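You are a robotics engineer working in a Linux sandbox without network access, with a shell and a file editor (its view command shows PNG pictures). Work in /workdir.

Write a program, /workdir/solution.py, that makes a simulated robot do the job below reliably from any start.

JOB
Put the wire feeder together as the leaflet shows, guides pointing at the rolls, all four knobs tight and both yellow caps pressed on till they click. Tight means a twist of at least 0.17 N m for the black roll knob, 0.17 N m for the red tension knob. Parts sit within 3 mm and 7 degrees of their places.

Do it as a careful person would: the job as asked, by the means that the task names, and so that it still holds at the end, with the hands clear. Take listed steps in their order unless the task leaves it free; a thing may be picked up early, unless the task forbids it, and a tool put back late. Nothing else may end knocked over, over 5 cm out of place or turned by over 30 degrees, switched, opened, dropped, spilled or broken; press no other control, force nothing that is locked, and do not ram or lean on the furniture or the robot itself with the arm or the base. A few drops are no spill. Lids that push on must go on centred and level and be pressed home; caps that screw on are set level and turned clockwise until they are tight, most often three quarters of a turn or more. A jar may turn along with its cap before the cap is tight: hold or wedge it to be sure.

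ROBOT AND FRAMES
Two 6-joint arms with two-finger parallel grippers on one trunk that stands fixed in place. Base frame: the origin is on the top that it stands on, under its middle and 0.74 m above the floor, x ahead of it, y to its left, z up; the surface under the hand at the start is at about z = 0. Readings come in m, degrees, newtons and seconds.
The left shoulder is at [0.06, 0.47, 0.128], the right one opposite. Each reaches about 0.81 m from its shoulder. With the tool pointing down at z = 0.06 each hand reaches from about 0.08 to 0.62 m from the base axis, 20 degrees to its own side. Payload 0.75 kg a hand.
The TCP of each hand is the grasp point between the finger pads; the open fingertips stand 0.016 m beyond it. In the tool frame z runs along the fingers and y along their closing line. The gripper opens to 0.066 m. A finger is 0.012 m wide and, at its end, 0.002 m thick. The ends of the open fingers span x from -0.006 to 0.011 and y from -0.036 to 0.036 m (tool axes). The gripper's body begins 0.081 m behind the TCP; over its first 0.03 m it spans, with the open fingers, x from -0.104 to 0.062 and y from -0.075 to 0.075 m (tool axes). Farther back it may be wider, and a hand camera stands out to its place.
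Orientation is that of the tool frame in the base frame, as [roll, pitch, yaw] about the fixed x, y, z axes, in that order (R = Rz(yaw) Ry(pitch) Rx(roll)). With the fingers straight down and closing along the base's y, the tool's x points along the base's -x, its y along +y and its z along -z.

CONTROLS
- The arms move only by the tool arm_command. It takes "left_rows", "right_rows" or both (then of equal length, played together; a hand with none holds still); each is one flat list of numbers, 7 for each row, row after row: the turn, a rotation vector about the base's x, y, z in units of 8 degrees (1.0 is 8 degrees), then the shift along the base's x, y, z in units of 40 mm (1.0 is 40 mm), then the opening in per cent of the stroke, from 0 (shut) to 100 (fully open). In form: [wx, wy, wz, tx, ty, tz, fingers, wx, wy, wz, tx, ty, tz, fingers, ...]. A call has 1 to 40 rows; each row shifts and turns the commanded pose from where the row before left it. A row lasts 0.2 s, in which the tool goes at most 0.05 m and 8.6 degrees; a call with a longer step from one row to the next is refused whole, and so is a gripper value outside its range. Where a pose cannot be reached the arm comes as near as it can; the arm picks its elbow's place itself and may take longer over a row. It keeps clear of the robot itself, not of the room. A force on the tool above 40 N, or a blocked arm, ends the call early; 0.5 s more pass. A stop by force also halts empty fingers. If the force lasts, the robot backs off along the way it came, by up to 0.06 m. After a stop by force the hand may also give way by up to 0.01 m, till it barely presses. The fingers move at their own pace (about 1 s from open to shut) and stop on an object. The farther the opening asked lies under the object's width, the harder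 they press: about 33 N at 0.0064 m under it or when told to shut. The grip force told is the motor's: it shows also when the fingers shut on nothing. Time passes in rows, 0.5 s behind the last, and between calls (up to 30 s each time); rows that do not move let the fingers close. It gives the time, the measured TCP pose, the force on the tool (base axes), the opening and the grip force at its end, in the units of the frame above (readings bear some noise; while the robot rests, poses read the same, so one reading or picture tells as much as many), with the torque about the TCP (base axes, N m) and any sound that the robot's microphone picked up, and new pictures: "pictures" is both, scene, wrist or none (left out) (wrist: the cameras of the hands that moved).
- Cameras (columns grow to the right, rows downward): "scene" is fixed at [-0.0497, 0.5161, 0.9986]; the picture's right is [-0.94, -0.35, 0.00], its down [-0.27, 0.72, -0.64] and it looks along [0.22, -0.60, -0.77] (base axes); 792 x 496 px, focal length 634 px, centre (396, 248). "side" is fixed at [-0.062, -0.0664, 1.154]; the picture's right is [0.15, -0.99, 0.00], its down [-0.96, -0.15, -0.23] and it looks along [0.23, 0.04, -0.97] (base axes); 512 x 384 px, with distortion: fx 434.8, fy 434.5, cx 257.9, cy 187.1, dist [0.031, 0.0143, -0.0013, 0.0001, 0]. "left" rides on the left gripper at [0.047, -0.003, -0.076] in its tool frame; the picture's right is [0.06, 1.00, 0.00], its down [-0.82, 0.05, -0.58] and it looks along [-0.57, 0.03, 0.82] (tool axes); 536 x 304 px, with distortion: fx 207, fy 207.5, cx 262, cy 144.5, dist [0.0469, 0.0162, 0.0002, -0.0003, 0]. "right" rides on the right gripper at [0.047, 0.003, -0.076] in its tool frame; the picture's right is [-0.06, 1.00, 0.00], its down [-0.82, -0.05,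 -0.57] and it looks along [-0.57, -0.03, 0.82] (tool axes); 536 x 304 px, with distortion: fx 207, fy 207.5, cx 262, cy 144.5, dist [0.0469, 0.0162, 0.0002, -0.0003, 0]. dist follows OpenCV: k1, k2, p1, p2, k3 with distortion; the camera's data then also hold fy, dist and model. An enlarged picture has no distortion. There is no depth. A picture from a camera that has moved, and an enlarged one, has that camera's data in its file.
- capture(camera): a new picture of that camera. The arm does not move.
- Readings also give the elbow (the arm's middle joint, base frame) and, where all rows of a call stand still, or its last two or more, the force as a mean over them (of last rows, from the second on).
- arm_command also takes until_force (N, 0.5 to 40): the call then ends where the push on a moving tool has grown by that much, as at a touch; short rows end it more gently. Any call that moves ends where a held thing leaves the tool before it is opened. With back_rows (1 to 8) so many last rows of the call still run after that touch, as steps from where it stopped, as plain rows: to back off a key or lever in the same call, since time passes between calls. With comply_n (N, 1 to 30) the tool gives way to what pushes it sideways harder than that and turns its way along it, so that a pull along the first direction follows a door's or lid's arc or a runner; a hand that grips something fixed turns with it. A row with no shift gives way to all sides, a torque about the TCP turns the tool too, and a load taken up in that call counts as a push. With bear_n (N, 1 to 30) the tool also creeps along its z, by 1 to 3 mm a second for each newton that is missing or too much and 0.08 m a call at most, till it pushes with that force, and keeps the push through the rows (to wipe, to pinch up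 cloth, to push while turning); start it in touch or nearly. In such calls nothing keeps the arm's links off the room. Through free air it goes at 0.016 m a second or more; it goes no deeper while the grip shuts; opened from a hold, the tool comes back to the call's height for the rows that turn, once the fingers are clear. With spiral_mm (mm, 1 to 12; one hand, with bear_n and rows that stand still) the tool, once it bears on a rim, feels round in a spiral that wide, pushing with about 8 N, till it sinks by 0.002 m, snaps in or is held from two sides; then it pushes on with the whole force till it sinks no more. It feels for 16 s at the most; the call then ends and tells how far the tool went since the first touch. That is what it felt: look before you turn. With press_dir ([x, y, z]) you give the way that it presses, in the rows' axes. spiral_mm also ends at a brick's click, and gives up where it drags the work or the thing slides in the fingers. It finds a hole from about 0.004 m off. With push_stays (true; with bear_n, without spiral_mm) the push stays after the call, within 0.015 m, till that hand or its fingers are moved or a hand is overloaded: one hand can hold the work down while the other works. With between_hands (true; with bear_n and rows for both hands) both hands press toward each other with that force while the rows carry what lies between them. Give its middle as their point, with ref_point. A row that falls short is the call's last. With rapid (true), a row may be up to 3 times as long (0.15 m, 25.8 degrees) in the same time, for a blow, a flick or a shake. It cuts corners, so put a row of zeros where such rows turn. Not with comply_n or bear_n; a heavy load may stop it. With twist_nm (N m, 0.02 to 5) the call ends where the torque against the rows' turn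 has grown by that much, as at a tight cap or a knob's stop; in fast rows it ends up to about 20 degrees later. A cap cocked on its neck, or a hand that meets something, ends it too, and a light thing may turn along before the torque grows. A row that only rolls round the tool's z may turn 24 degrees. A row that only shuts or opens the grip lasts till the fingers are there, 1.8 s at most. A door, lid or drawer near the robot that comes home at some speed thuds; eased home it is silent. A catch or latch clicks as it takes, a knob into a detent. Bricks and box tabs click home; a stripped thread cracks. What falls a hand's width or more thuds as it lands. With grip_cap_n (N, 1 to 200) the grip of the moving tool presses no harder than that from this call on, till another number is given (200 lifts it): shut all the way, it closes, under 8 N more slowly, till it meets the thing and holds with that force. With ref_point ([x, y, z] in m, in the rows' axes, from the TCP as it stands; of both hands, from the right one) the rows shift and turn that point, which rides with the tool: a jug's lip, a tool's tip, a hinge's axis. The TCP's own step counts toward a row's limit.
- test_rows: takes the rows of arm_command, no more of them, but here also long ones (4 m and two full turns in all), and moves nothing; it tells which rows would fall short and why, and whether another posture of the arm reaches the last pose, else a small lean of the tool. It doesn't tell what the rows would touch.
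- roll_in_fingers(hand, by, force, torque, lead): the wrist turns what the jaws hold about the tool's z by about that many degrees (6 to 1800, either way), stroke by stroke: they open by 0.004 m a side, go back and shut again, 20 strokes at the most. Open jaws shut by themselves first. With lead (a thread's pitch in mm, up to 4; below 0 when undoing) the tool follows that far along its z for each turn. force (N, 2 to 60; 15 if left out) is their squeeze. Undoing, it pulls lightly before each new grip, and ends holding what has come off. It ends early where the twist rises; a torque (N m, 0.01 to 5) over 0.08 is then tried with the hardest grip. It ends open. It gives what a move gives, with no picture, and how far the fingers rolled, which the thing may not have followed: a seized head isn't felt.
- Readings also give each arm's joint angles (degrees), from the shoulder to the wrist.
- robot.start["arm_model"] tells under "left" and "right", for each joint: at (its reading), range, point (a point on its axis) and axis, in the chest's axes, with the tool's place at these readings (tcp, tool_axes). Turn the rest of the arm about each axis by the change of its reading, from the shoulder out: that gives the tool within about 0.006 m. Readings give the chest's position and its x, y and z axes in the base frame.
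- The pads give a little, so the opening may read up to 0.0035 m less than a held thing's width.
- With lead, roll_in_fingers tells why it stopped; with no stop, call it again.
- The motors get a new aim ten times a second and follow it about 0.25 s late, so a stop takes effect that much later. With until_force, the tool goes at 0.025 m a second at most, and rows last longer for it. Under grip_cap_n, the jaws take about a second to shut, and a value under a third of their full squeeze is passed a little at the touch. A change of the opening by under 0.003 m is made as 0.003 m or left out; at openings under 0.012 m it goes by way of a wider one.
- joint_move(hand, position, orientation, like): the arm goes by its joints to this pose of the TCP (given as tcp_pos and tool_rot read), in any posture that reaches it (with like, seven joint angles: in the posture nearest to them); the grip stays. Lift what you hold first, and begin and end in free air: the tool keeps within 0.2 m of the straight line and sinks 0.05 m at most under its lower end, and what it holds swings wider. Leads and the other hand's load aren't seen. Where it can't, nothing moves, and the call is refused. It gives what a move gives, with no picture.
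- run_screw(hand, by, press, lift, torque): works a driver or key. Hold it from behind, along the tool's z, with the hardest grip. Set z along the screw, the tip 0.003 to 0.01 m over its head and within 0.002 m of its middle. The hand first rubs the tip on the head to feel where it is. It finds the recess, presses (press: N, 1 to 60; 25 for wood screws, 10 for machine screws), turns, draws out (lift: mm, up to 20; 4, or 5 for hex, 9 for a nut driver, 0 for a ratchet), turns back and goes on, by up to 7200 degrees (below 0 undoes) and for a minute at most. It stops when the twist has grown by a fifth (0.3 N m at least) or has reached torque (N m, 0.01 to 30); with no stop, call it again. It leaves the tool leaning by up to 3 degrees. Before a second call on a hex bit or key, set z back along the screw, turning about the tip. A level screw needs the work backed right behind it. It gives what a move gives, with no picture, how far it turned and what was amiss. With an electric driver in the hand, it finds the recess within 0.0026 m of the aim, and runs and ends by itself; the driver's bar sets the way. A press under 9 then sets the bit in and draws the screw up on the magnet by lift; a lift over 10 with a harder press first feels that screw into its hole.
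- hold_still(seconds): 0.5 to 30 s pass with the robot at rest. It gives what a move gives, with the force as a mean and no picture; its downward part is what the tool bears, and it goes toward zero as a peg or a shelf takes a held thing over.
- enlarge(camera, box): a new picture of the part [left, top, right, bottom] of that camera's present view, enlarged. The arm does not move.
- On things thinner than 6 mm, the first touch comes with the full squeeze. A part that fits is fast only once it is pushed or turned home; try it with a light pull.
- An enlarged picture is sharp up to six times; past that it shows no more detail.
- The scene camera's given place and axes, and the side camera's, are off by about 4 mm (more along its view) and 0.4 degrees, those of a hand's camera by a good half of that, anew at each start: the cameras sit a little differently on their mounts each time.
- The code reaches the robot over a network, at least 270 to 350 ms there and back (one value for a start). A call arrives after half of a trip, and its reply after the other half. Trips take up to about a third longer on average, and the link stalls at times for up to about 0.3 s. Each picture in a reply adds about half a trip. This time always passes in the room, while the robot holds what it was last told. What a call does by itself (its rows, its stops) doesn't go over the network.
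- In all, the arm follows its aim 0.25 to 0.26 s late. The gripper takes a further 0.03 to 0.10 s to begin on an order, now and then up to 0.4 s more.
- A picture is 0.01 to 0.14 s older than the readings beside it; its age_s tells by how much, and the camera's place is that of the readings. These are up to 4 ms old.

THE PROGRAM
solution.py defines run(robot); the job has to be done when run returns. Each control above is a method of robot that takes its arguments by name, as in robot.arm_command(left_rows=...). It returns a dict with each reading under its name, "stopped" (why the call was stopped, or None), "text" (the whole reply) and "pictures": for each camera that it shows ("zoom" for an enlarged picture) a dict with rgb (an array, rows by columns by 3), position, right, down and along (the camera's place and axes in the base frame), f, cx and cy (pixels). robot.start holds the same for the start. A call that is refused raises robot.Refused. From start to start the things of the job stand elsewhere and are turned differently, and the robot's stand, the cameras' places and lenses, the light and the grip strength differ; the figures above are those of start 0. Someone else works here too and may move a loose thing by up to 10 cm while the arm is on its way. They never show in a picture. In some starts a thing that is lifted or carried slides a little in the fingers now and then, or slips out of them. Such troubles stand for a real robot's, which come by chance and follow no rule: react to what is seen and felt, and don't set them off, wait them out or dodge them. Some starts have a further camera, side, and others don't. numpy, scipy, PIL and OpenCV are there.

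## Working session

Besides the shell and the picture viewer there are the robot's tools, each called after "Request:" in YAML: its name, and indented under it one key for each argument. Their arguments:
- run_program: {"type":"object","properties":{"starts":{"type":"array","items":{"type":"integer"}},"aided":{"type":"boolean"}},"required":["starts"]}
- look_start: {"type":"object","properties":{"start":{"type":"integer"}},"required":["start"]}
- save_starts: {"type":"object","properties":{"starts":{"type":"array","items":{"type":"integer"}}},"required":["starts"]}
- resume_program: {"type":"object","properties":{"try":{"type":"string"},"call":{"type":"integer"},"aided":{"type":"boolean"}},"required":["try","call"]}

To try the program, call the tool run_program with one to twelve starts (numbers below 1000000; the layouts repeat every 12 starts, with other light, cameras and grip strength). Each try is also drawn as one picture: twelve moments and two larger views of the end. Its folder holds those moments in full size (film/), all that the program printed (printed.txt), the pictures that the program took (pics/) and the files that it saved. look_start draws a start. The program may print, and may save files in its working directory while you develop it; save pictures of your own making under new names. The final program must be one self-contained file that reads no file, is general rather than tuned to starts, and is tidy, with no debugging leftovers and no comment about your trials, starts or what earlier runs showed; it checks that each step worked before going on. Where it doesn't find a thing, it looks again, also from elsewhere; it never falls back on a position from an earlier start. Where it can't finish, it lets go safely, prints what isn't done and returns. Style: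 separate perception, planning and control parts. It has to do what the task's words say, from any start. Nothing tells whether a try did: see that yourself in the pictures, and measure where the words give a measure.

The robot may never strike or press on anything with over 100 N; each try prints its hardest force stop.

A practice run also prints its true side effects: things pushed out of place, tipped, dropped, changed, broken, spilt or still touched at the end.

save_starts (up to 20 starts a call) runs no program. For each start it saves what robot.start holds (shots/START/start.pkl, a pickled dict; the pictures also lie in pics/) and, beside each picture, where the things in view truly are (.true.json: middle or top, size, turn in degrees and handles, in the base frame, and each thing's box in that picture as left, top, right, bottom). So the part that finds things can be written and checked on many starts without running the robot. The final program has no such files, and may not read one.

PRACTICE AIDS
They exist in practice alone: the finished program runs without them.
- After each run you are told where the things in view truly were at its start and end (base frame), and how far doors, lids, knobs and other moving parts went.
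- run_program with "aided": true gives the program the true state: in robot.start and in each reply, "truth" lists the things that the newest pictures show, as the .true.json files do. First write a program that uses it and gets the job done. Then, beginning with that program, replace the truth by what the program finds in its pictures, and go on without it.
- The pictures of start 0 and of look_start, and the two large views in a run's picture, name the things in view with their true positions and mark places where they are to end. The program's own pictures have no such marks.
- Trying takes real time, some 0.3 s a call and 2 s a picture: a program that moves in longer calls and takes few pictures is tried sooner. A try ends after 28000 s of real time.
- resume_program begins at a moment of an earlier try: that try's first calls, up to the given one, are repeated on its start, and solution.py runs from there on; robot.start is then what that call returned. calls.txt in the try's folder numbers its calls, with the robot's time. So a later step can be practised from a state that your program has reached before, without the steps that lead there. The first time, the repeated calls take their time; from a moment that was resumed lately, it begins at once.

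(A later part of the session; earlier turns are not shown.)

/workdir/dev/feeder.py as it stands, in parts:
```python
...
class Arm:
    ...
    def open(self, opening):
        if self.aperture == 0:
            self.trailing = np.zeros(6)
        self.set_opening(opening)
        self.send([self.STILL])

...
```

Request:
run_program:
  starts: [3,4,5,6,7,8,9,10,11]
  aided: true

```text
start 3: the program ran to its end; ended at 1033 s after 484 calls; force stops 0; side effects: none; picture: runs/012_start3/film.png
truly, at the start (base frame, m): blue wire guide middle [0.15, -0.065, 0.015], turned 15.0 degrees; white wire guide middle [0.251, 0.048, 0.015], turned -100.0 degrees; brass wire guide middle [0.369, 0.003, 0.015], turned -121.0 degrees; drive roll middle [0.102, 0.084, 0.007], turned 4.0 degrees; pressure arm middle [0.245, -0.41, 0.012], turned -176.0 degrees; drive roll middle [0.194, 0.096, 0.007], turned 62.0 degrees; pressure arm middle [0.438, -0.095, 0.012], turned 12.0 degrees; black roll knob middle [0.329, 0.067, 0.009], turned -37.0 degrees; red tension knob middle [0.089, -0.243, 0.016], turned 154.0 degrees; yellow pivot cap middle [0.483, -0.301, 0.008], turned -74.0 degrees; black roll knob middle [0.447, 0.082, 0.009], turned 11.0 degrees; red tension knob middle [0.432, -0.286, 0.016], turned 38.0 degrees; yellow pivot cap middle [0.34, -0.334, 0.008], turned 131.0 degrees; brass retaining cap middle [0.31, 0.49, 0.016], turned -90.0 degrees; leaflet middle [0.559, 0.34, 0.133], turned -90.0 degrees; copper nozzle middle [0.22, 0.49, 0.023], turned -90.0 degrees
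truly, at the end (base frame, m): blue wire guide middle [0.27, -0.08, 0.042], turned -90.0 degrees; white wire guide middle [0.27, -0.17, 0.042], turned -90.0 degrees; brass wire guide middle [0.27, -0.262, 0.042], turned 90.0 degrees; drive roll middle [0.25, -0.215, 0.048], turned -90.0 degrees; pressure arm middle [0.299, -0.125, 0.047], turned -90.0 degrees; drive roll middle [0.25, -0.125, 0.048], turned 0.0 degrees; pressure arm middle [0.3, -0.216, 0.047], turned -90.0 degrees; black roll knob middle [0.25, -0.125, 0.064], turned -3.0 degrees; red tension knob middle [0.316, -0.099, 0.069], turned 89.0 degrees; yellow pivot cap middle [0.316, -0.151, 0.061], turned -58.0 degrees; black roll knob middle [0.25, -0.215, 0.064], turned -48.0 degrees; red tension knob middle [0.316, -0.241, 0.069], turned 22.0 degrees; yellow pivot cap middle [0.316, -0.189, 0.061], turned 132.0 degrees; brass retaining cap middle [0.31, 0.49, 0.016], turned -90.0 degrees; leaflet middle [0.559, 0.34, 0.133], turned -90.0 degrees; copper nozzle middle [0.22, 0.49, 0.023], turned -90.0 degrees
real time 1253 cpu 42 calls 485

start 4: the program ran to its end; ended at 949 s after 481 calls; force stops 0; side effects: none; picture: runs/012_start4/film.png
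truly, at the start (base frame, m): blue wire guide middle [0.092, -0.038, 0.015], turned 65.0 degrees; white wire guide middle [0.396, -0.024, 0.015], turned 110.0 degrees; brass wire guide middle [0.457, -0.005, 0.015], turned -6.0 degrees; drive roll middle [0.105, 0.111, 0.007], turned -126.0 degrees; pressure arm middle [0.179, -0.205, 0.012], turned 72.0 degrees; drive roll middle [0.26, 0.113, 0.007], turned -126.0 degrees; pressure arm middle [0.435, -0.273, 0.012], turned -35.0 degrees; black roll knob middle [0.352, 0.09, 0.009], turned 19.0 degrees; red tension knob middle [0.22, -0.337, 0.016], turned -89.0 degrees; yellow pivot cap middle [0.242, -0.438, 0.008], turned -114.0 degrees; black roll knob middle [0.283, 0.045, 0.009], turned -26.0 degrees; red tension knob middle [0.381, -0.455, 0.016], turned 71.0 degrees; yellow pivot cap middle [0.29, -0.411, 0.008], turned 81.0 degrees; brass retaining cap middle [0.31, 0.49, 0.016], turned -90.0 degrees; leaflet middle [0.559, 0.34, 0.133], turned -90.0 degrees; copper nozzle middle [0.22, 0.49, 0.023], turned -90.0 degrees
truly, at the end (base frame, m): blue wire guide middle [0.27, -0.08, 0.042], turned -90.0 degrees; white wire guide middle [0.27, -0.17, 0.042], turned 90.0 degrees; brass wire guide middle [0.27, -0.261, 0.042], turned 90.0 degrees; drive roll middle [0.25, -0.125, 0.048], turned 180.0 degrees; pressure arm middle [0.3, -0.125, 0.047], turned -91.0 degrees; drive roll middle [0.25, -0.215, 0.048], turned -89.0 degrees; pressure arm middle [0.3, -0.215, 0.047], turned -90.0 degrees; black roll knob middle [0.25, -0.215, 0.064], turned -29.0 degrees; red tension knob middle [0.316, -0.241, 0.069], turned -116.0 degrees; yellow pivot cap middle [0.316, -0.151, 0.061], turned -69.0 degrees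; black roll knob middle [0.25, -0.125, 0.064], turned -55.0 degrees; red tension knob middle [0.316, -0.099, 0.069], turned -174.0 degrees; yellow pivot cap middle [0.316, -0.189, 0.061], turned 111.0 degrees; leaflet middle [0.559, 0.34, 0.133], turned -90.0 degrees; brass retaining cap middle [0.31, 0.49, 0.016], turned -90.0 degrees; leaflet middle [0.613, -0.206, 0.133], turned -87.0 degrees
real time 1188 cpu 38 calls 482

start 5: the program ran to its end; ended at 1469 s after 699 calls; force stops 0; side effects: none; picture: runs/012_start5/film.png
truly, at the start (base frame, m): blue wire guide middle [0.186, -0.079, 0.015], turned -115.0 degrees; white wire guide middle [0.128, -0.081, 0.015], turned 116.0 degrees; brass wire guide middle [0.389, -0.079, 0.015], turned -95.0 degrees; drive roll middle [0.14, 0.123, 0.007], turned 25.0 degrees; pressure arm middle [0.22, -0.383, 0.012], turned -163.0 degrees; drive roll middle [0.365, 0.003, 0.007], turned -96.0 degrees; pressure arm middle [0.027, -0.278, 0.012], turned -105.0 degrees; black roll knob middle [0.305, 0.014, 0.009], turned -78.0 degrees; red tension knob middle [0.203, -0.483, 0.016], turned 169.0 degrees; yellow pivot cap middle [0.357, -0.34, 0.008], turned -30.0 degrees; black roll knob middle [0.421, 0.102, 0.009], turned 3.0 degrees; red tension knob middle [0.253, -0.479, 0.016], turned 18.0 degrees; yellow pivot cap middle [0.312, -0.335, 0.008], turned -179.0 degrees; leaflet middle [0.559, 0.34, 0.133], turned -90.0 degrees; brass retaining cap middle [0.31, 0.49, 0.016], turned -90.0 degrees; leaflet middle [0.548, -0.28, 0.133], turned -87.0 degrees
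truly, at the end (base frame, m): blue wire guide middle [0.186, -0.079, 0.015], turned -115.0 degrees; white wire guide middle [0.27, -0.17, 0.042], turned 90.0 degrees; brass wire guide middle [0.27, -0.261, 0.042], turned 90.0 degrees; drive roll middle [0.14, 0.123, 0.007], turned 25.0 degrees; pressure arm middle [0.3, -0.215, 0.047], turned -90.0 degrees; drive roll middle [0.365, 0.003, 0.007], turned -96.0 degrees; pressure arm middle [0.3, -0.125, 0.047], turned -90.0 degrees; black roll knob middle [0.305, 0.014, 0.009], turned -78.0 degrees; red tension knob middle [0.316, -0.099, 0.069], turned -175.0 degrees; yellow pivot cap middle [0.316, -0.151, 0.061], turned 16.0 degrees; black roll knob middle [0.421, 0.102, 0.009], turned 3.0 degrees; red tension knob middle [0.316, -0.241, 0.069], turned 35.0 degrees; yellow pivot cap middle [0.316, -0.189, 0.061], turned -178.0 degrees; leaflet middle [0.548, -0.28, 0.133], turned -87.0 degrees; leaflet middle [0.559, 0.34, 0.133], turned -90.0 degrees; brass retaining cap middle [0.31, 0.49, 0.016], turned -90.0 degrees
real time 1862 cpu 272 calls 700

start 6: the program ran to its end; ended at 942 s after 465 calls; force stops 0; side effects: none; picture: runs/012_start6/film.png
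truly, at the start (base frame, m): blue wire guide middle [0.097, 0.046, 0.015], turned -63.0 degrees; white wire guide middle [0.302, -0.039, 0.015], turned -152.0 degrees; brass wire guide middle [0.403, -0.025, 0.015], turned -63.0 degrees; drive roll middle [0.216, 0.126, 0.007], turned -82.0 degrees; pressure arm middle [0.125, -0.235, 0.012], turned 173.0 degrees; drive roll middle [0.281, 0.125, 0.007], turned -60.0 degrees; pressure arm middle [0.023, -0.323, 0.012], turned -37.0 degrees; black roll knob middle [0.326, 0.022, 0.009], turned -124.0 degrees; red tension knob middle [0.369, -0.368, 0.016], turned -34.0 degrees; yellow pivot cap middle [0.253, -0.483, 0.008], turned 53.0 degrees; black roll knob middle [0.394, 0.118, 0.009], turned -75.0 degrees; red tension knob middle [0.268, -0.426, 0.016], turned -30.0 degrees; yellow pivot cap middle [0.295, -0.376, 0.008], turned -135.0 degrees; brass retaining cap middle [0.31, 0.49, 0.016], turned -90.0 degrees; leaflet middle [0.559, 0.34, 0.133], turned -90.0 degrees; copper nozzle middle [0.22, 0.49, 0.023], turned -90.0 degrees
truly, at the end (base frame, m): blue wire guide middle [0.27, -0.08, 0.042], turned -90.0 degrees; white wire guide middle [0.337, -0.022, 0.007], turned 10.0 degrees; brass wire guide middle [0.27, -0.262, 0.042], turned 90.0 degrees; drive roll middle [0.25, -0.125, 0.048], turned 179.0 degrees; pressure arm middle [0.299, -0.215, 0.047], turned -89.0 degrees; drive roll middle [0.25, -0.215, 0.048], turned 0.0 degrees; pressure arm middle [0.299, -0.126, 0.047], turned -90.0 degrees; black roll knob middle [0.279, 0.028, 0.009], turned -69.0 degrees; red tension knob middle [0.316, -0.099, 0.069], turned 64.0 degrees; yellow pivot cap middle [0.316, -0.151, 0.061], turned 114.0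 degrees; black roll knob middle [0.25, -0.215, 0.064], turned -144.0 degrees; red tension knob middle [0.316, -0.241, 0.069], turned -17.0 degrees; yellow pivot cap middle [0.316, -0.189, 0.061], turned -105.0 degrees; brass retaining cap middle [0.31, 0.49, 0.016], turned -90.0 degrees; leaflet middle [0.559, 0.34, 0.133], turned -90.0 degrees; copper nozzle middle [0.22, 0.49, 0.023], turned -90.0 degrees
real time 1198 cpu 58 calls 466

start 7: the program ran to its end; ended at 986 s after 485 calls; force stops 0; side effects: none; picture: runs/012_start7/film.png
truly, at the start (base frame, m): blue wire guide middle [0.11, -0.17, 0.015], turned -16.0 degrees; white wire guide middle [0.206, -0.093, 0.015], turned 85.0 degrees; brass wire guide middle [0.281, -0.048, 0.015], turned -14.0 degrees; drive roll middle [0.115, 0.083, 0.007], turned -19.0 degrees; pressure arm middle [0.253, -0.394, 0.012], turned -172.0 degrees; drive roll middle [0.273, 0.008, 0.007], turned 59.0 degrees; pressure arm middle [0.138, -0.251, 0.012], turned -27.0 degrees; black roll knob middle [0.368, -0.037, 0.009], turned -77.0 degrees; red tension knob middle [-0.001, -0.324, 0.016], turned 28.0 degrees; yellow pivot cap middle [0.266, -0.523, 0.008], turned -109.0 degrees; black roll knob middle [0.387, 0.076, 0.009], turned 20.0 degrees; red tension knob middle [0.368, -0.529, 0.016], turned 37.0 degrees; yellow pivot cap middle [0.379, -0.38, 0.008], turned 164.0 degrees; brass retaining cap middle [0.31, 0.44, 0.016], turned -90.0 degrees; copper nozzle middle [0.22, 0.44, 0.023], turned -90.0 degrees; leaflet middle [0.559, 0.29, 0.133], turned -90.0 degrees
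truly, at the end (base frame, m): blue wire guide middle [0.27, -0.13, 0.042], turned -90.0 degrees; white wire guide middle [0.27, -0.22, 0.042], turned 90.0 degrees; brass wire guide middle [0.27, -0.311, 0.042], turned 90.0 degrees; drive roll middle [0.25, -0.265, 0.048], turned 0.0 degrees; pressure arm middle [0.299, -0.265, 0.047], turned -90.0 degrees; drive roll middle [0.25, -0.175, 0.048], turned -1.0 degrees; pressure arm middle [0.299, -0.175, 0.047], turned -90.0 degrees; black roll knob middle [0.25, -0.175, 0.064], turned -105.0 degrees; red tension knob middle [0.316, -0.291, 0.069], turned -34.0 degrees; yellow pivot cap middle [0.316, -0.201, 0.061], turned -48.0 degrees; black roll knob middle [0.25, -0.265, 0.064], turned -26.0 degrees; red tension knob middle [0.316, -0.149, 0.069], turned 83.0 degrees; yellow pivot cap middle [0.316, -0.239, 0.061], turned 179.0 degrees; brass retaining cap middle [0.31, 0.44, 0.016], turned -90.0 degrees; copper nozzle middle [0.22, 0.44, 0.023], turned -90.0 degrees; leaflet middle [0.559, 0.29, 0.133], turned -90.0 degrees
real time 1261 cpu 40 calls 486

start 8: the program ran to its end; ended at 2199 s after 1051 calls; force stops 0; side effects: none; picture: runs/012_start8/film.png
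truly, at the start (base frame, m): blue wire guide middle [0.191, -0.056, 0.015], turned 88.0 degrees; white wire guide middle [0.252, -0.014, 0.015], turned 139.0 degrees; brass wire guide middle [0.316, 0.071, 0.015], turned 80.0 degrees; drive roll middle [0.204, 0.073, 0.007], turned -92.0 degrees; pressure arm middle [0.171, -0.146, 0.012], turned 77.0 degrees; drive roll middle [0.374, 0.094, 0.007], turned 25.0 degrees; pressure arm middle [0.207, -0.371, 0.012], turned -102.0 degrees; black roll knob middle [0.378, -0.093, 0.009], turned -113.0 degrees; red tension knob middle [0.279, -0.379, 0.016], turned -138.0 degrees; yellow pivot cap middle [0.274, -0.481, 0.008], turned 123.0 degrees; black roll knob middle [0.475, 0.087, 0.009], turned 18.0 degrees; red tension knob middle [0.362, -0.336, 0.016], turned 109.0 degrees; yellow pivot cap middle [0.34, -0.467, 0.008], turned 100.0 degrees; brass retaining cap middle [0.31, 0.49, 0.016], turned -90.0 degrees; leaflet middle [0.559, 0.34, 0.133], turned -90.0 degrees; copper nozzle middle [0.22, 0.49, 0.023], turned -90.0 degrees
truly, at the end (base frame, m): blue wire guide middle [0.27, -0.08, 0.042], turned -90.0 degrees; white wire guide middle [0.27, -0.17, 0.042], turned 90.0 degrees; brass wire guide middle [0.316, 0.071, 0.015], turned 80.0 degrees; drive roll middle [0.25, -0.125, 0.048], turned -90.0 degrees; pressure arm middle [0.299, -0.125, 0.047], turned -89.0 degrees; drive roll middle [0.374, 0.094, 0.007], turned 25.0 degrees; pressure arm middle [0.299, -0.215, 0.047], turned -90.0 degrees; black roll knob middle [0.25, -0.125, 0.064], turned -99.0 degrees; red tension knob middle [0.411, -0.011, 0.012], turned -85.0 degrees; yellow pivot cap middle [0.316, -0.151, 0.061], turned 169.0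 degrees; black roll knob middle [0.475, 0.087, 0.009], turned 18.0 degrees; red tension knob middle [0.316, -0.099, 0.069], turned 123.0 degrees; yellow pivot cap middle [0.316, -0.189, 0.061], turned 147.0 degrees; brass retaining cap middle [0.31, 0.49, 0.016], turned -90.0 degrees; leaflet middle [0.559, 0.34, 0.133], turned -90.0 degrees; copper nozzle middle [0.22, 0.49, 0.023], turned -90.0 degrees
real time 2697 cpu 281 calls 1052

start 9: the program ran to its end; ended at 959 s after 470 calls; force stops 0; side effects: none; picture: runs/012_start9/film.png
truly, at the start (base frame, m): blue wire guide middle [0.249, 0.011, 0.015], turned -110.0 degrees; white wire guide middle [0.293, 0.014, 0.015], turned -101.0 degrees; brass wire guide middle [0.188, -0.064, 0.015], turned -66.0 degrees; drive roll middle [0.19, 0.063, 0.007], turned -82.0 degrees; pressure arm middle [0.428, -0.368, 0.012], turned 90.0 degrees; drive roll middle [0.257, 0.112, 0.007], turned -146.0 degrees; pressure arm middle [0.257, -0.381, 0.012], turned -144.0 degrees; black roll knob middle [0.386, 0.152, 0.009], turned 177.0 degrees; red tension knob middle [0.161, -0.364, 0.016], turned -155.0 degrees; yellow pivot cap middle [0.265, -0.474, 0.008], turned -111.0 degrees; black roll knob middle [0.374, 0.003, 0.009], turned -109.0 degrees; red tension knob middle [0.354, -0.431, 0.016], turned -121.0 degrees; yellow pivot cap middle [0.429, -0.465, 0.008], turned -143.0 degrees; brass retaining cap middle [0.31, 0.49, 0.016], turned -90.0 degrees; copper nozzle middle [0.22, 0.49, 0.023], turned -90.0 degrees; leaflet middle [0.559, 0.34, 0.133], turned -90.0 degrees
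truly, at the end (base frame, m): blue wire guide middle [0.27, -0.08, 0.042], turned -90.0 degrees; white wire guide middle [0.27, -0.17, 0.042], turned -90.0 degrees; brass wire guide middle [0.27, -0.262, 0.042], turned 89.0 degrees; drive roll middle [0.25, -0.125, 0.048], turned 179.0 degrees; pressure arm middle [0.299, -0.125, 0.047], turned -91.0 degrees; drive roll middle [0.25, -0.215, 0.048], turned -180.0 degrees; pressure arm middle [0.3, -0.215, 0.047], turned -90.0 degrees; black roll knob middle [0.25, -0.215, 0.064], turned 12.0 degrees; red tension knob middle [0.316, -0.241, 0.069], turned -88.0 degrees; yellow pivot cap middle [0.316, -0.151, 0.063], turned -67.0 degrees; black roll knob middle [0.25, -0.125, 0.064], turned -149.0 degrees; red tension knob middle [0.316, -0.099, 0.069], turned -117.0 degrees; yellow pivot cap middle [0.316, -0.189, 0.061], turned -98.0 degrees; leaflet middle [0.598, -0.208, 0.133], turned -86.0 degrees; brass retaining cap middle [0.31, 0.49, 0.016], turned -90.0 degrees; copper nozzle middle [0.22, 0.49, 0.023], turned -90.0 degrees
real time 1291 cpu 40 calls 471

start 10: the program ran to its end; ended at 893 s after 449 calls; force stops 0; side effects: none; picture: runs/012_start10/film.png
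truly, at the start (base frame, m): blue wire guide middle [0.306, 0.015, 0.015], turned -107.0 degrees; white wire guide middle [0.241, 0.036, 0.015], turned -85.0 degrees; brass wire guide middle [0.444, -0.04, 0.015], turned -50.0 degrees; drive roll middle [0.1, -0.017, 0.007], turned 23.0 degrees; pressure arm middle [0.178, -0.267, 0.012], turned 94.0 degrees; drive roll middle [0.11, 0.055, 0.007], turned 72.0 degrees; pressure arm middle [0.536, -0.403, 0.012], turned 133.0 degrees; black roll knob middle [0.386, -0.042, 0.009], turned -148.0 degrees; red tension knob middle [0.199, -0.427, 0.016], turned -81.0 degrees; yellow pivot cap middle [0.359, -0.35, 0.008], turned -85.0 degrees; black roll knob middle [0.473, 0.028, 0.009], turned -63.0 degrees; red tension knob middle [0.35, -0.418, 0.016], turned 137.0 degrees; yellow pivot cap middle [0.421, -0.391, 0.008], turned 19.0 degrees; brass retaining cap middle [0.31, 0.49, 0.016], turned -90.0 degrees; leaflet middle [0.559, 0.34, 0.133], turned -90.0 degrees; copper nozzle middle [0.22, 0.49, 0.023], turned -90.0 degrees
truly, at the end (base frame, m): blue wire guide middle [0.27, -0.08, 0.042], turned -90.0 degrees; white wire guide middle [0.27, -0.17, 0.042], turned -90.0 degrees; brass wire guide middle [0.27, -0.262, 0.042], turned 90.0 degrees; drive roll middle [0.25, -0.215, 0.048], turned -90.0 degrees; pressure arm middle [0.299, -0.215, 0.047], turned -90.0 degrees; drive roll middle [0.25, -0.125, 0.048], turned 92.0 degrees; pressure arm middle [0.299, -0.124, 0.047], turned -91.0 degrees; black roll knob middle [0.25, -0.125, 0.064], turned -175.0 degrees; red tension knob middle [0.199, -0.427, 0.016], turned -81.0 degrees; yellow pivot cap middle [0.316, -0.189, 0.061], turned -69.0 degrees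; black roll knob middle [0.25, -0.215, 0.064], turned -101.0 degrees; red tension knob middle [0.316, -0.099, 0.069], turned -103.0 degrees; yellow pivot cap middle [0.316, -0.151, 0.061], turned 66.0 degrees; brass retaining cap middle [0.31, 0.49, 0.016], turned -90.0 degrees; leaflet middle [0.559, 0.34, 0.133], turned -90.0 degrees; copper nozzle middle [0.22, 0.49, 0.023], turned -90.0 degrees
real time 1112 cpu 42 calls 450

start 11: the program ran to its end; ended at 917 s after 451 calls; force stops 0; side effects: none; picture: runs/012_start11/film.png
truly, at the start (base frame, m): blue wire guide middle [0.127, 0.114, 0.015], turned 32.0 degrees; white wire guide middle [0.324, -0.017, 0.015], turned -129.0 degrees; brass wire guide middle [0.291, 0.051, 0.015], turned -115.0 degrees; drive roll middle [0.135, -0.014, 0.007], turned -123.0 degrees; pressure arm middle [0.159, -0.126, 0.012], turned -163.0 degrees; drive roll middle [0.24, 0.123, 0.007], turned -112.0 degrees; pressure arm middle [0.11, -0.345, 0.012], turned -71.0 degrees; black roll knob middle [0.424, -0.144, 0.009], turned 161.0 degrees; red tension knob middle [0.15, -0.237, 0.016], turned -164.0 degrees; yellow pivot cap middle [0.381, -0.339, 0.008], turned 122.0 degrees; black roll knob middle [0.311, 0.112, 0.009], turned -95.0 degrees; red tension knob middle [0.214, -0.42, 0.016], turned 122.0 degrees; yellow pivot cap middle [0.301, -0.439, 0.008], turned -50.0 degrees; brass retaining cap middle [0.31, 0.49, 0.016], turned -90.0 degrees; copper nozzle middle [0.22, 0.49, 0.023], turned -90.0 degrees; leaflet middle [0.559, 0.34, 0.133], turned -90.0 degrees
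truly, at the end (base frame, m): blue wire guide middle [0.27, -0.08, 0.042], turned -90.0 degrees; white wire guide middle [0.27, -0.17, 0.042], turned -90.0 degrees; brass wire guide middle [0.27, -0.261, 0.042], turned 90.0 degrees; drive roll middle [0.25, -0.125, 0.048], turned 179.0 degrees; pressure arm middle [0.299, -0.215, 0.047], turned -90.0 degrees; drive roll middle [0.25, -0.215, 0.048], turned -90.0 degrees; pressure arm middle [0.299, -0.126, 0.047], turned -90.0 degrees; black roll knob middle [0.248, -0.083, 0.044], turned 113.0 degrees; red tension knob middle [0.316, -0.099, 0.069], turned 121.0 degrees; yellow pivot cap middle [0.316, -0.189, 0.061], turned 167.0 degrees; black roll knob middle [0.25, -0.215, 0.064], turned -132.0 degrees; red tension knob middle [0.316, -0.241, 0.069], turned 137.0 degrees; yellow pivot cap middle [0.316, -0.151, 0.061], turned -6.0 degrees; brass retaining cap middle [0.31, 0.49, 0.016], turned -90.0 degrees; copper nozzle middle [0.22, 0.49, 0.023], turned -90.0 degrees; leaflet middle [0.613, -0.21, 0.133], turned -89.0 degrees
real time 1233 cpu 43 calls 452
```

```bash
cd /workdir; cat > dev/sum.py <<'E'
import sys,glob,re
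for d in sorted(glob.glob(f'/workdir/runs/{sys.argv[1]}_*'),key=lambda d:int(d.split('start')[1])):
    out=[];feel=[];step='';last=None
    for l in open(d+'/out.txt'):
        l=l.strip()
        if l.startswith('====='): step=''.join(w[0] if i else w[:3] for i,w in enumerate(l[6:].replace('(','').split()[:-2]))+l.split()[-1]
        elif l.startswith('FEEL'): feel.append(step[:3]+l[-1])
        elif re.match(r'(fit|no fit|t=|held|seated|grasp|width|search|leaflet|tight|down|>> None \| stopped in row \d+ \(right hand\): (the torque grew|it sank)|>> snap|#)',l): continue
        else:
            l=l[:int(sys.argv[2]) if len(sys.argv)>2 else 110]
            if l not in [o[1] for o in out[-4:]]: out.append((step,l))
    print('##',d.split('/')[-1],'feel:',' '.join(feel))
    for s,l in out[:int(sys.argv[3]) if len(sys.argv)>3 else 16]: print('  ',s,l)
E
python3 dev/sum.py 012 140
```

```text
## 012_start3 feel: blu0 bra0
   blarkos195 set down at [195.  20.   0.] 0.0
## 012_start4 feel: bra0
   bragos45 set down at [132.8 -11.3   0. ] 0.0
   blarkos183 set down at [195.  20.   0.] 0.0
## 012_start5 feel: bra0
    MOVED {'name': 'brass wire guide', 'centre': [0.389, -0.079, 0.015], 'size': [0.051, 0.014, 0.03], 'yaw': -95.0, 'tilt': 0, 'foot_top_z': [0
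   blugis18 GONE
   blugis18 MOVED {'name': 'drive roll', 'centre': [0.14, 0.123, 0.007], 'size': [0.04, 0.04, 0.014], 'yaw': 25.0, 'tilt': 0, 'foot_top_z': [0.0, 0.014]
   blugis18 blue guide (inlet side): the part does not stay where it was seen; trying again
   blugis18 SETBACK at call 44
   blugis18 SETBACK at call 75
   blugis18 GONE
   blugis18 MOVED {'name': 'drive roll', 'centre': [0.14, 0.123, 0.007], 'size': [0.04, 0.04, 0.014], 'yaw': 25.0, 'tilt': 0, 'foot_top_z': [0.0, 0.014]
   blugis18 blue guide (inlet side): the part does not stay where it was seen; trying again
   blugis18 SETBACK at call 102
   blugis18 SKIPPED blue guide (inlet side) is not fitted
   bragos121 GONE
   driris145 MOVED {'name': 'black roll knob', 'centre': [0.305, 0.014, 0.009], 'size': [0.025, 0.025, 0.018], 'yaw': -78.0, 'tilt': 0, 'foot_top_z': [0.
   driris145 drive roll (inlet side): the part does not stay where it was seen; trying again
   driris145 SETBACK at call 163
   driris145 SETBACK at call 184
## 012_start6 feel: bra0 dri0
   whigm38 white guide (middle): the part is not in the fingers; trying again
   whigm38 SETBACK at call 44
   whigm38 >> None | stopped in row 6 (right hand): the held thing left the tool; the commanded pose is now the measured one
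   whigm38 SKIPPED a move was stopped: stopped in row 6 (right hand): the held thing left the tool; the commanded pose is now the measured one
   bragos45 TIPPED {'name': 'white wire guide', 'centre': [0.315, -0.013, 0.007], 'size': [0.056, 0.014, 0.03], 'yaw': -151.0, 'tilt': 90, 'foot_top_z':
   driros86 set down at [195.   20.   -0.3] 0.0
   blarkis118 black roll knob (inlet side): something is in the way; trying again
   blarkis118 SETBACK at call 122
   blarkis118 TIPPED {'name': 'white wire guide', 'centre': [0.316, -0.013, 0.007], 'size': [0.056, 0.014, 0.03], 'yaw': -151.0, 'tilt': 90, 'foot_top_z':
   blarkis118 SETBACK at call 129
   blarkis118 SETBACK at call 136
   blarkis118 TIPPED {'name': 'white wire guide', 'centre': [0.316, -0.012, 0.007], 'size': [0.056, 0.014, 0.03], 'yaw': -151.0, 'tilt': 90, 'foot_top_z':
   blarkis118 SKIPPED black roll knob (inlet side) is not fitted
   blarkos139 black roll knob (outlet side): the part is not in the fingers; trying again
   blarkos139 SETBACK at call 145
   blarkos139 TIPPED {'name': 'white wire guide', 'centre': [0.337, -0.022, 0.007], 'size': [0.056, 0.014, 0.03], 'yaw': 10.0, 'tilt': 90, 'foot_top_z': [
## 012_start7 feel: blu0 pre0
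   whigm36 set down at [150. -25.   0.] 0.0
   driris83 drive roll (inlet side): something is in the way; trying again
   driris83 SETBACK at call 88
   blarkos197 set down at [300. -10.   0.] 0.0
## 012_start8 feel: pre0 pre1 pre2
    MOVED {'name': 'drive roll', 'centre': [0.374, 0.094, 0.007], 'size': [0.04, 0.04, 0.014], 'yaw': 25.0, 'tilt': 0, 'foot_top_z': [0.0, 0.014
   blugis24 set down at [  47.  -133.4    0. ] 0.0
   bragos72 GONE
   bragos72 brass guide (outlet side): the part does not stay where it was seen; trying again
   bragos72 SETBACK at call 96
   bragos72 SETBACK at call 123
   bragos72 SETBACK at call 150
   bragos72 SKIPPED brass guide (outlet side) is not fitted
   driros169 GONE
   driros169 drive roll (outlet side): the part does not stay where it was seen; trying again
   driros169 SETBACK at call 233
   driros169 SETBACK at call 270
   driros169 SETBACK at call 337
   driros169 SKIPPED drive roll (outlet side) is not fitted
   blarkis340 GONE
   blarkos403 black roll knob (outlet side): the part does not stay where it was seen; trying again
## 012_start9 feel: bra0 dri0 bla0
   bragos49 set down at [133.7 -37.8   0. ] 0.0
   blarkos185 set down at [195.  20.   0.] 0.0
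   yelcis292 yellow cap (inlet side): the cap did not click; trying again
   yelcis292 SETBACK at call 307
   yelcis292 >> pop | None
## 012_start10 feel: blu0 bra0
   bragos45 brass guide (outlet side): the fingers did not get down beside the part; trying again
   bragos45 SETBACK at call 50
   bragos45 set down at [ 136.3 -147.2    0. ] 0.0
   blarkis120 not tight [0.13, 0.21, 0.18, 0.18, 0.1, 0.08, 0.11]
   blarkos199 set down at [ 450. -130.    0.] 0.0
   preais289 ROUTE TIGHT [-17, -6, -3, -3, -4, -4, -4]
   yelcis325 >> pop | None
   redtkos427 red tension knob (outlet side): something is in the way; trying again
   redtkos427 SETBACK at call 431
   redtkos427 SETBACK at call 438
   redtkos427 SETBACK at call 445
   redtkos427 SKIPPED red tension knob (outlet side) is not fitted
## 012_start11 feel: pre0
   blarkis101 black roll knob (inlet side): the knob is not between the fingers; trying again
   blarkis101 SETBACK at call 125
   blarkis101 >> None | stopped in row 5 (right hand): the held thing left the tool; the commanded pose is now the measured one
   blarkis101 SKIPPED a move was stopped: stopped in row 5 (right hand): the held thing left the tool; the commanded pose is now the measured one
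   blarkos126 black roll knob (outlet side): something is in the way; trying again
   blarkos126 SETBACK at call 130
   blarkos126 set down at [195.  20.   0.] 0.0
```

```bash
cd /workdir; for s in 5 8; do head -42 runs/012_start$s/out.txt | cut -c1-100 | grep -v '136 chi\|search'; done; grep -A24 '===== brass' runs/012_start8/out.txt | cut -c1-100; for s in 3 4 6 7 9 10 11; do grep -c 'no fit 0.[1-5].* [0-9][0-9][0-9]' runs/012_start$s/out.txt; done
```

```text
   fit 0.68 884 chi2 7.9 [-6.  -0.9  1.1] [ 6.3 25.6 12.2]
   fit 0.72 740 chi2 1.3 [0.2 0.2 0.1] [ 0.  -0.2  1.2]
   fit 0.74 720 chi2 5.2 [-0.3 -0.3 -0.1] [-0.9 -0.8 -0.6]
   fit 0.72 656 chi2 4.0 [ 0.  -0.1 -0.2] [-0.6 -0.4  1.5]
   fit 0.71 693 chi2 5.6 [ 0.2  0.1 -0. ] [0.1 0.7 0.8]
   leaflet [ 536.2 -269.3    0. ] -86.07750845696752 1.086166354514426
   leaflet [533.7 341.2   0. ] -87.07795250071442 0.41038129996168077
  MOVED {'name': 'brass wire guide', 'centre': [0.389, -0.079, 0.015], 'size': [0.051, 0.014, 0.03],
   no fit 0.0 0
   fit 0.73 104 chi2 1.7 [-0.2 -0.  -0.1] [-0.7  0.6  0.7]
   no fit 0.0 0
   no fit 0.0 0
===== blue guide (inlet side) call 18
   fit 0.7 218 chi2 2.5 [-0.1 -0.1  0. ] [-0.4 -0.8  0.4]
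  GONE
   fit 0.71 47 chi2 0.9 [-0.1  0.1 -0. ] [0.3 0.2 0.5]
   fit 0.65 266 chi2 1.3 [-0.1 -0.2 -0.1] [-0.4  0.   0.2]
  GONE
   no fit 0.76 22
   fit 0.65 200 chi2 1.5 [ 0.  -0.2  0. ] [-0.2 -0.2  0.4]
  GONE
   fit 0.71 47 chi2 0.8 [-0.1  0.1  0. ] [0.3 0.2 0.4]
   fit 0.74 236 chi2 1.7 [-0.2 -0.1 -0. ] [-0.4 -0.2  0.5]
  GONE
   fit 0.71 46 chi2 1.0 [-0.   0.1  0.1] [ 0.6 -0.1  0.2]
   fit 0.74 235 chi2 2.3 [-0.2 -0.2 -0.1] [-0.6 -0.2  0.4]
  GONE
   fit 0.73 47 chi2 1.0 [-0.   0.1  0. ] [0.5 0.1 0.4]
   no fit 0.51 884
   fit 0.61 758 chi2 5.3 [-0.  -3.9 -3.1] [-18.2  -5.    3.4]
   fit 0.61 718 chi2 9.5 [-0.3 -0.5 -0.8] [3.2 1.3 0.9]
   fit 0.55 694 chi2 2.3 [-0.2  0.   0.1] [1.9 1.5 1.6]
   fit 0.57 694 chi2 4.7 [0.4 0.2 0. ] [-0.4  0.4  0.3]
   leaflet [ 567.  -167.8    0. ] -83.42818589099858 0.8201809136403833
   leaflet [554.8 335.1   0. ] -92.78654679935424 0.4440039406252506
   no fit 0.0 0
   no fit 0.0 0
   no fit 0.0 0
   no fit 0.0 0
   fit 0.53 322 chi2 6.5 [ 0.3 -0.4 -0.1] [-1.1  0.1  1.8]
   fit 0.58 96 chi2 1.9 [-0.1  0.1  0. ] [ 0.8  0.9 -0.4]
  MOVED {'name': 'drive roll', 'centre': [0.374, 0.094, 0.007], 'size': [0.04, 0.04, 0.014], 'yaw': 
   fit 0.65 268 chi2 1.1 [ 0.1  0.1 -0.1] [-1.2 -0.3 -0.4]
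===== blue guide (inlet side) call 24
   no fit 0.51 51
  grasp [176.7 -48.9  29. ] lean 0 q [  75.    20.7   92.6   -5.4   65.4 -104.2] open 66.0 cost 4.01
   t=70.4 miss [ 0.2 -0.1 -0.6] [ 0.9 -0.1 -0.3] F [0.  0.4 2.1]
   t=72.7 miss [-0.2 -0.   0.3] [ 0.1 -0.5  0.5] F [-0.1  1.1  2.4]
   width 45.8 32.9
   t=76.8 miss [-0.2  0.2 -0.1] [ 0.4  1.3 -3. ] F [ 0.5  0.1 -3.5]
  set down at [  47.  -133.4    0. ] 0.0
   no fit 0.0 0
   held 0.48 174 [ 1.1 -1.2 -1. ] [ 0.2 -0.6 -0.6]
   t=83.0 miss [ 0.1  0.2 -0.3] [-0.3  0.7  1.2] F [-0.4  0.8  1.4]
   t=85.0 miss [-0.2 -0.   0. ] [ 0.2 -0.5 -1.6] F [ 0.5 -0.7  1.4]
   down [ 0.1 -0.7  0.7]
   t=90.4 miss [-0.9 -0.2 -0.4] [ 0.4 -1.  -5.9] F [ 0.2 -0.2 -4.4]
   no fit 0.0 0
===== brass guide (outlet side) call 72
   no fit 0.0 0
  GONE
  search ['brass guide']
   fit 0.61 66 chi2 18.8 [-0.4  0.   0. ] [0.5 2.3 1.7]
   no fit 0.0 0
  GONE
  search ['brass guide']
   fit 0.62 56 chi2 0.0 [-0.  0. -0.] [-0.   0.1  0. ]
   no fit 0.0 0
  GONE
  search ['brass guide']
   fit 0.58 56 chi2 0.0 [-0. -0.  0.] [0.1 0.  0.1]
   no fit 0.0 0
  GONE
  search ['brass guide']
   fit 0.62 57 chi2 0.1 [-0.  0. -0.] [-0.1  0.2 -0.2]
   no fit 0.0 0
  GONE
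  search ['brass guide']
   fit 0.61 58 chi2 0.6 [-0.1 -0.   0. ] [-0.   0.4  0.2]
   no fit 0.0 0
  GONE
  search ['brass guide']
   fit 0.58 57 chi2 0.0 [ 0.  0. -0.] [ 0.1  0.  -0.1]
2
0
0
0
5
0
2
```

```bash
cd /workdir; (cd dev; OPENBLAS_NUM_THREADS=1 python3 replay.py 012_start{3,4,5,6} > /dev/null 2>&1 &  OPENBLAS_NUM_THREADS=1 python3 replay.py 012_start{7,9,10,11,8} >/dev/null 2>&1 &) ; for s in 6 7 10 11; do grep -B5 'in the way\|not get down\|not in the fing\|not between' runs/012_start$s/out.txt | cut -c1-120 | grep -v 'fit \|TIPP\|SETB' | head -22; done
```

```text
  grasp [327.7 -26.9  32. ] lean 22 q [  53.7   52.7   36.9   13.6  111.2 -150.4] open 13.4 cost 7.62
   t=102.3 miss [-0.6  0.5 -0.1] [-0.2 -3.  -4.3] F [1.2 2.4 0.8]
   t=104.4 miss [-0.1  0.  -0.4] [ 0.7 -0.9  1.2] F [-0.4 -1.   1.6]
   width 7.3 25.5
white guide (middle): the part is not in the fingers; trying again
--
  grasp [330.8  22.5  19.5] lean 0 q [59.9 47.2 47.   3.3 87.1 62. ] open 49.0 cost 0.17
   t=263.0 miss [-0.2  0.2  0.2] [-1.2  0.2 -3. ] F [2.6 4.5 2.1]
   t=265.0 miss [ 1.1 -0.7 -0.2] [ 2.7  2.3 10.3] F [ 3.6  5.7 14.1]
black roll knob (inlet side): something is in the way; trying again
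--
  grasp [331.   22.7  19.5] lean 0 q [59.9 47.4 46.6  3.3 87.4 62. ] open 49.0 cost 0.13
   t=274.8 miss [ 0.4 -0.3  0.4] [0.7 0.9 8.4] F [1.  0.8 1.4]
   t=277.4 miss [ 1.3 -0.6  0. ] [ 2.6  3.2 10.8] F [ 0.5  1.4 15.2]
black roll knob (inlet side): something is in the way; trying again
--
  grasp [330.9  22.7  19.5] lean 0 q [59.8 47.5 46.4  3.3 87.4 62.1] open 49.0 cost 0.13
   t=286.8 miss [ 0.3 -0.5  0.2] [ 0.1 -0.   5.1] F [2.8 5.5 1. ]
   t=289.2 miss [ 1.1 -1.   0.3] [ 3.3  1.6 10.7] F [ 3.7  6.7 13.5]
black roll knob (inlet side): something is in the way; trying again
--
  grasp [330.8  23.2  19.5] lean 0 q [59.9 47.7 46.2  3.3 87.5 47.1] open 49.0 cost 0.15
  grasp [263.9  12.6  19.5] lean 0 q [ 67.   38.2  64.8  -1.6  76.  -84.3] open 64.0 cost 0.32
   t=174.4 miss [-1.   0.3 -0. ] [-2.1 -4.3 -9.3] F [ 3.1  5.7 -0.3]
   t=176.0 miss [ 0.4 -0.   0. ] [-0.2  1.2 -0. ] F [-0.3  0.1 -3. ]
   t=178.1 miss [ 0.9 -0.3  0.1] [0.  0.7 8.5] F [-0.5  0.8  1.3]
drive roll (inlet side): something is in the way; trying again
  grasp [437.  -32.3  29. ] lean 0 q [ 48.8  52.2  36.9  -1.   91.1 -84.2] open 38.0 cost 1.22
   t=92.8 miss [-0.2  0.4  0.2] [-0.4 -1.2 -2.9] F [1.9 3.3 1.1]
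   t=94.8 miss [-0.1 -0.2  0.2] [0.8 0.7 3. ] F [0.8 0.7 3. ]
   t=96.3 miss [-0.5  0.2  0.2] [-1.2 -1.6 -6.9] F [ 4.8  5.5 -0.1]
brass guide (outlet side): the fingers did not get down beside the part; trying again
--
===== red tension knob (outlet side) call 427
  grasp [ 202.3 -424.1   26. ] lean 0 q [ 17.3 -33.8 152.4  -0.9  61.3 -16.2] open 49.0 cost 0.19
   t=865.0 miss [-0.3  0.2 -0.1] [-0.8 -0.3 -1.3] F [-0.2  0.8  2.7]
   t=866.4 miss [-0.2  0.6 -0.1] [-1.  -1.1 17.5] F [ 1.6 -0.3  2.1]
red tension knob (outlet side): something is in the way; trying again
--
  grasp [ 202.4 -424.1   26. ] lean 0 q [ 17.9 -33.3 152.2  -0.9  61.1 -15.5] open 49.0 cost 0.11
   t=874.8 miss [-0.1 -0.   0.3] [ 0.1  0.8 -0.8] F [0.5 0.  1.8]
   t=876.3 miss [-0.   0.   0.2] [ 0.9  0.5 16.5] F [1.1 0.9 1.8]
red tension knob (outlet side): something is in the way; trying again
--
  grasp [ 202.7 -424.1   26. ] lean 0 q [ 17.9 -33.3 152.2  -0.9  61.1 -15.5] open 49.0 cost 0.11
   t=884.5 miss [ 0.1 -0.2  0.2] [ 0.1 -0.   1.1] F [1.  0.1 2.2]
   t=886.1 miss [ 0.1 -0.3  0.2] [ 0.8  0.1 16.5] F [0.2 0.  2. ]
red tension knob (outlet side): something is in the way; trying again
   t=238.3 miss [ 0.2 -0.3  0. ] [1.3 2.8 0.2] F [ 1.9  4.3 -0.7]
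   t=239.8 miss [0.2 0.1 0.1] [-2.  -0.6  0.3] F [ 2.1  5.4 -1.1]
   t=245.7 stroke 161 0.03 0.0226
   t=249.2 miss [-0.3 -0.1 -0.5] [-0.1 -2.1 -2.9] F [1.1 1.4 1.6]
   t=254.6 miss [-0.2  0.   0.2] [-0.5  0.5 -2.3] F [-0.5  0.6 -1.9]
black roll knob (inlet side): the knob is not between the fingers; trying again
--
===== black roll knob (outlet side) call 126
  grasp [308.7 106.6  18.4] lean 22 q [  68.8   48.1   49.1   -7.8   62.9 -156. ] open 49.0 cost 4.25
   t=266.5 miss [-1.   0.4 -0. ] [ -0.   -2.6 -12.9] F [ 4.6 10.5 -0.7]
   t=268.2 miss [ 0.3 -0.3 -0.1] [0.5 0.5 8.5] F [2.  4.7 0.5]
black roll knob (outlet side): something is in the way; trying again
```

```bash
cd /workdir; ls; wc -l src/*; ls dev runs
```

```text
dev
mont.py
pics
runs
shots
solution.py
src
start0
tmp
   11 src/00_head.py
  232 src/10_geometry.py
  139 src/20_shapes.py
   42 src/25_hand.py
  218 src/30_fit.py
   90 src/35_colour.py
   84 src/40_calibration.py
  102 src/45_bench.py
   66 src/50_kinematics.py
  208 src/55_planner.py
   85 src/60_arm.py
  351 src/70_job.py
 1628 total
dev:
aid.py
armerr0.py
armerr1.py
build.py
e1.py
e2.py
e3.py
e4.py
e5.py
e6.py
ed.py
exp.py
feeder.py
fing.py
fing2.py
fric.py
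lag.py
lag2.py
lag3.py
layouts.py
lever1.py
logwrap.py
map.py
mover.py
offline.py
parts0.py
plan_test.py
plate0.py
plate1.py
plate2.py
replay.py
shapecal.py
show.py
stub.py
sum.py
t1.py
track.py
util.py

runs:
002_start0
003_start0
004_start0
004_start2
004_start6
005_start1
005_start10
005_start3
006_start0
006_start2
006_start6
007_start1
007_start7
008_start1
009_start1
011_start0
011_start1
011_start2
012_start10
012_start11
012_start3
012_start4
012_start5
012_start6
012_start7
012_start8
012_start9
```

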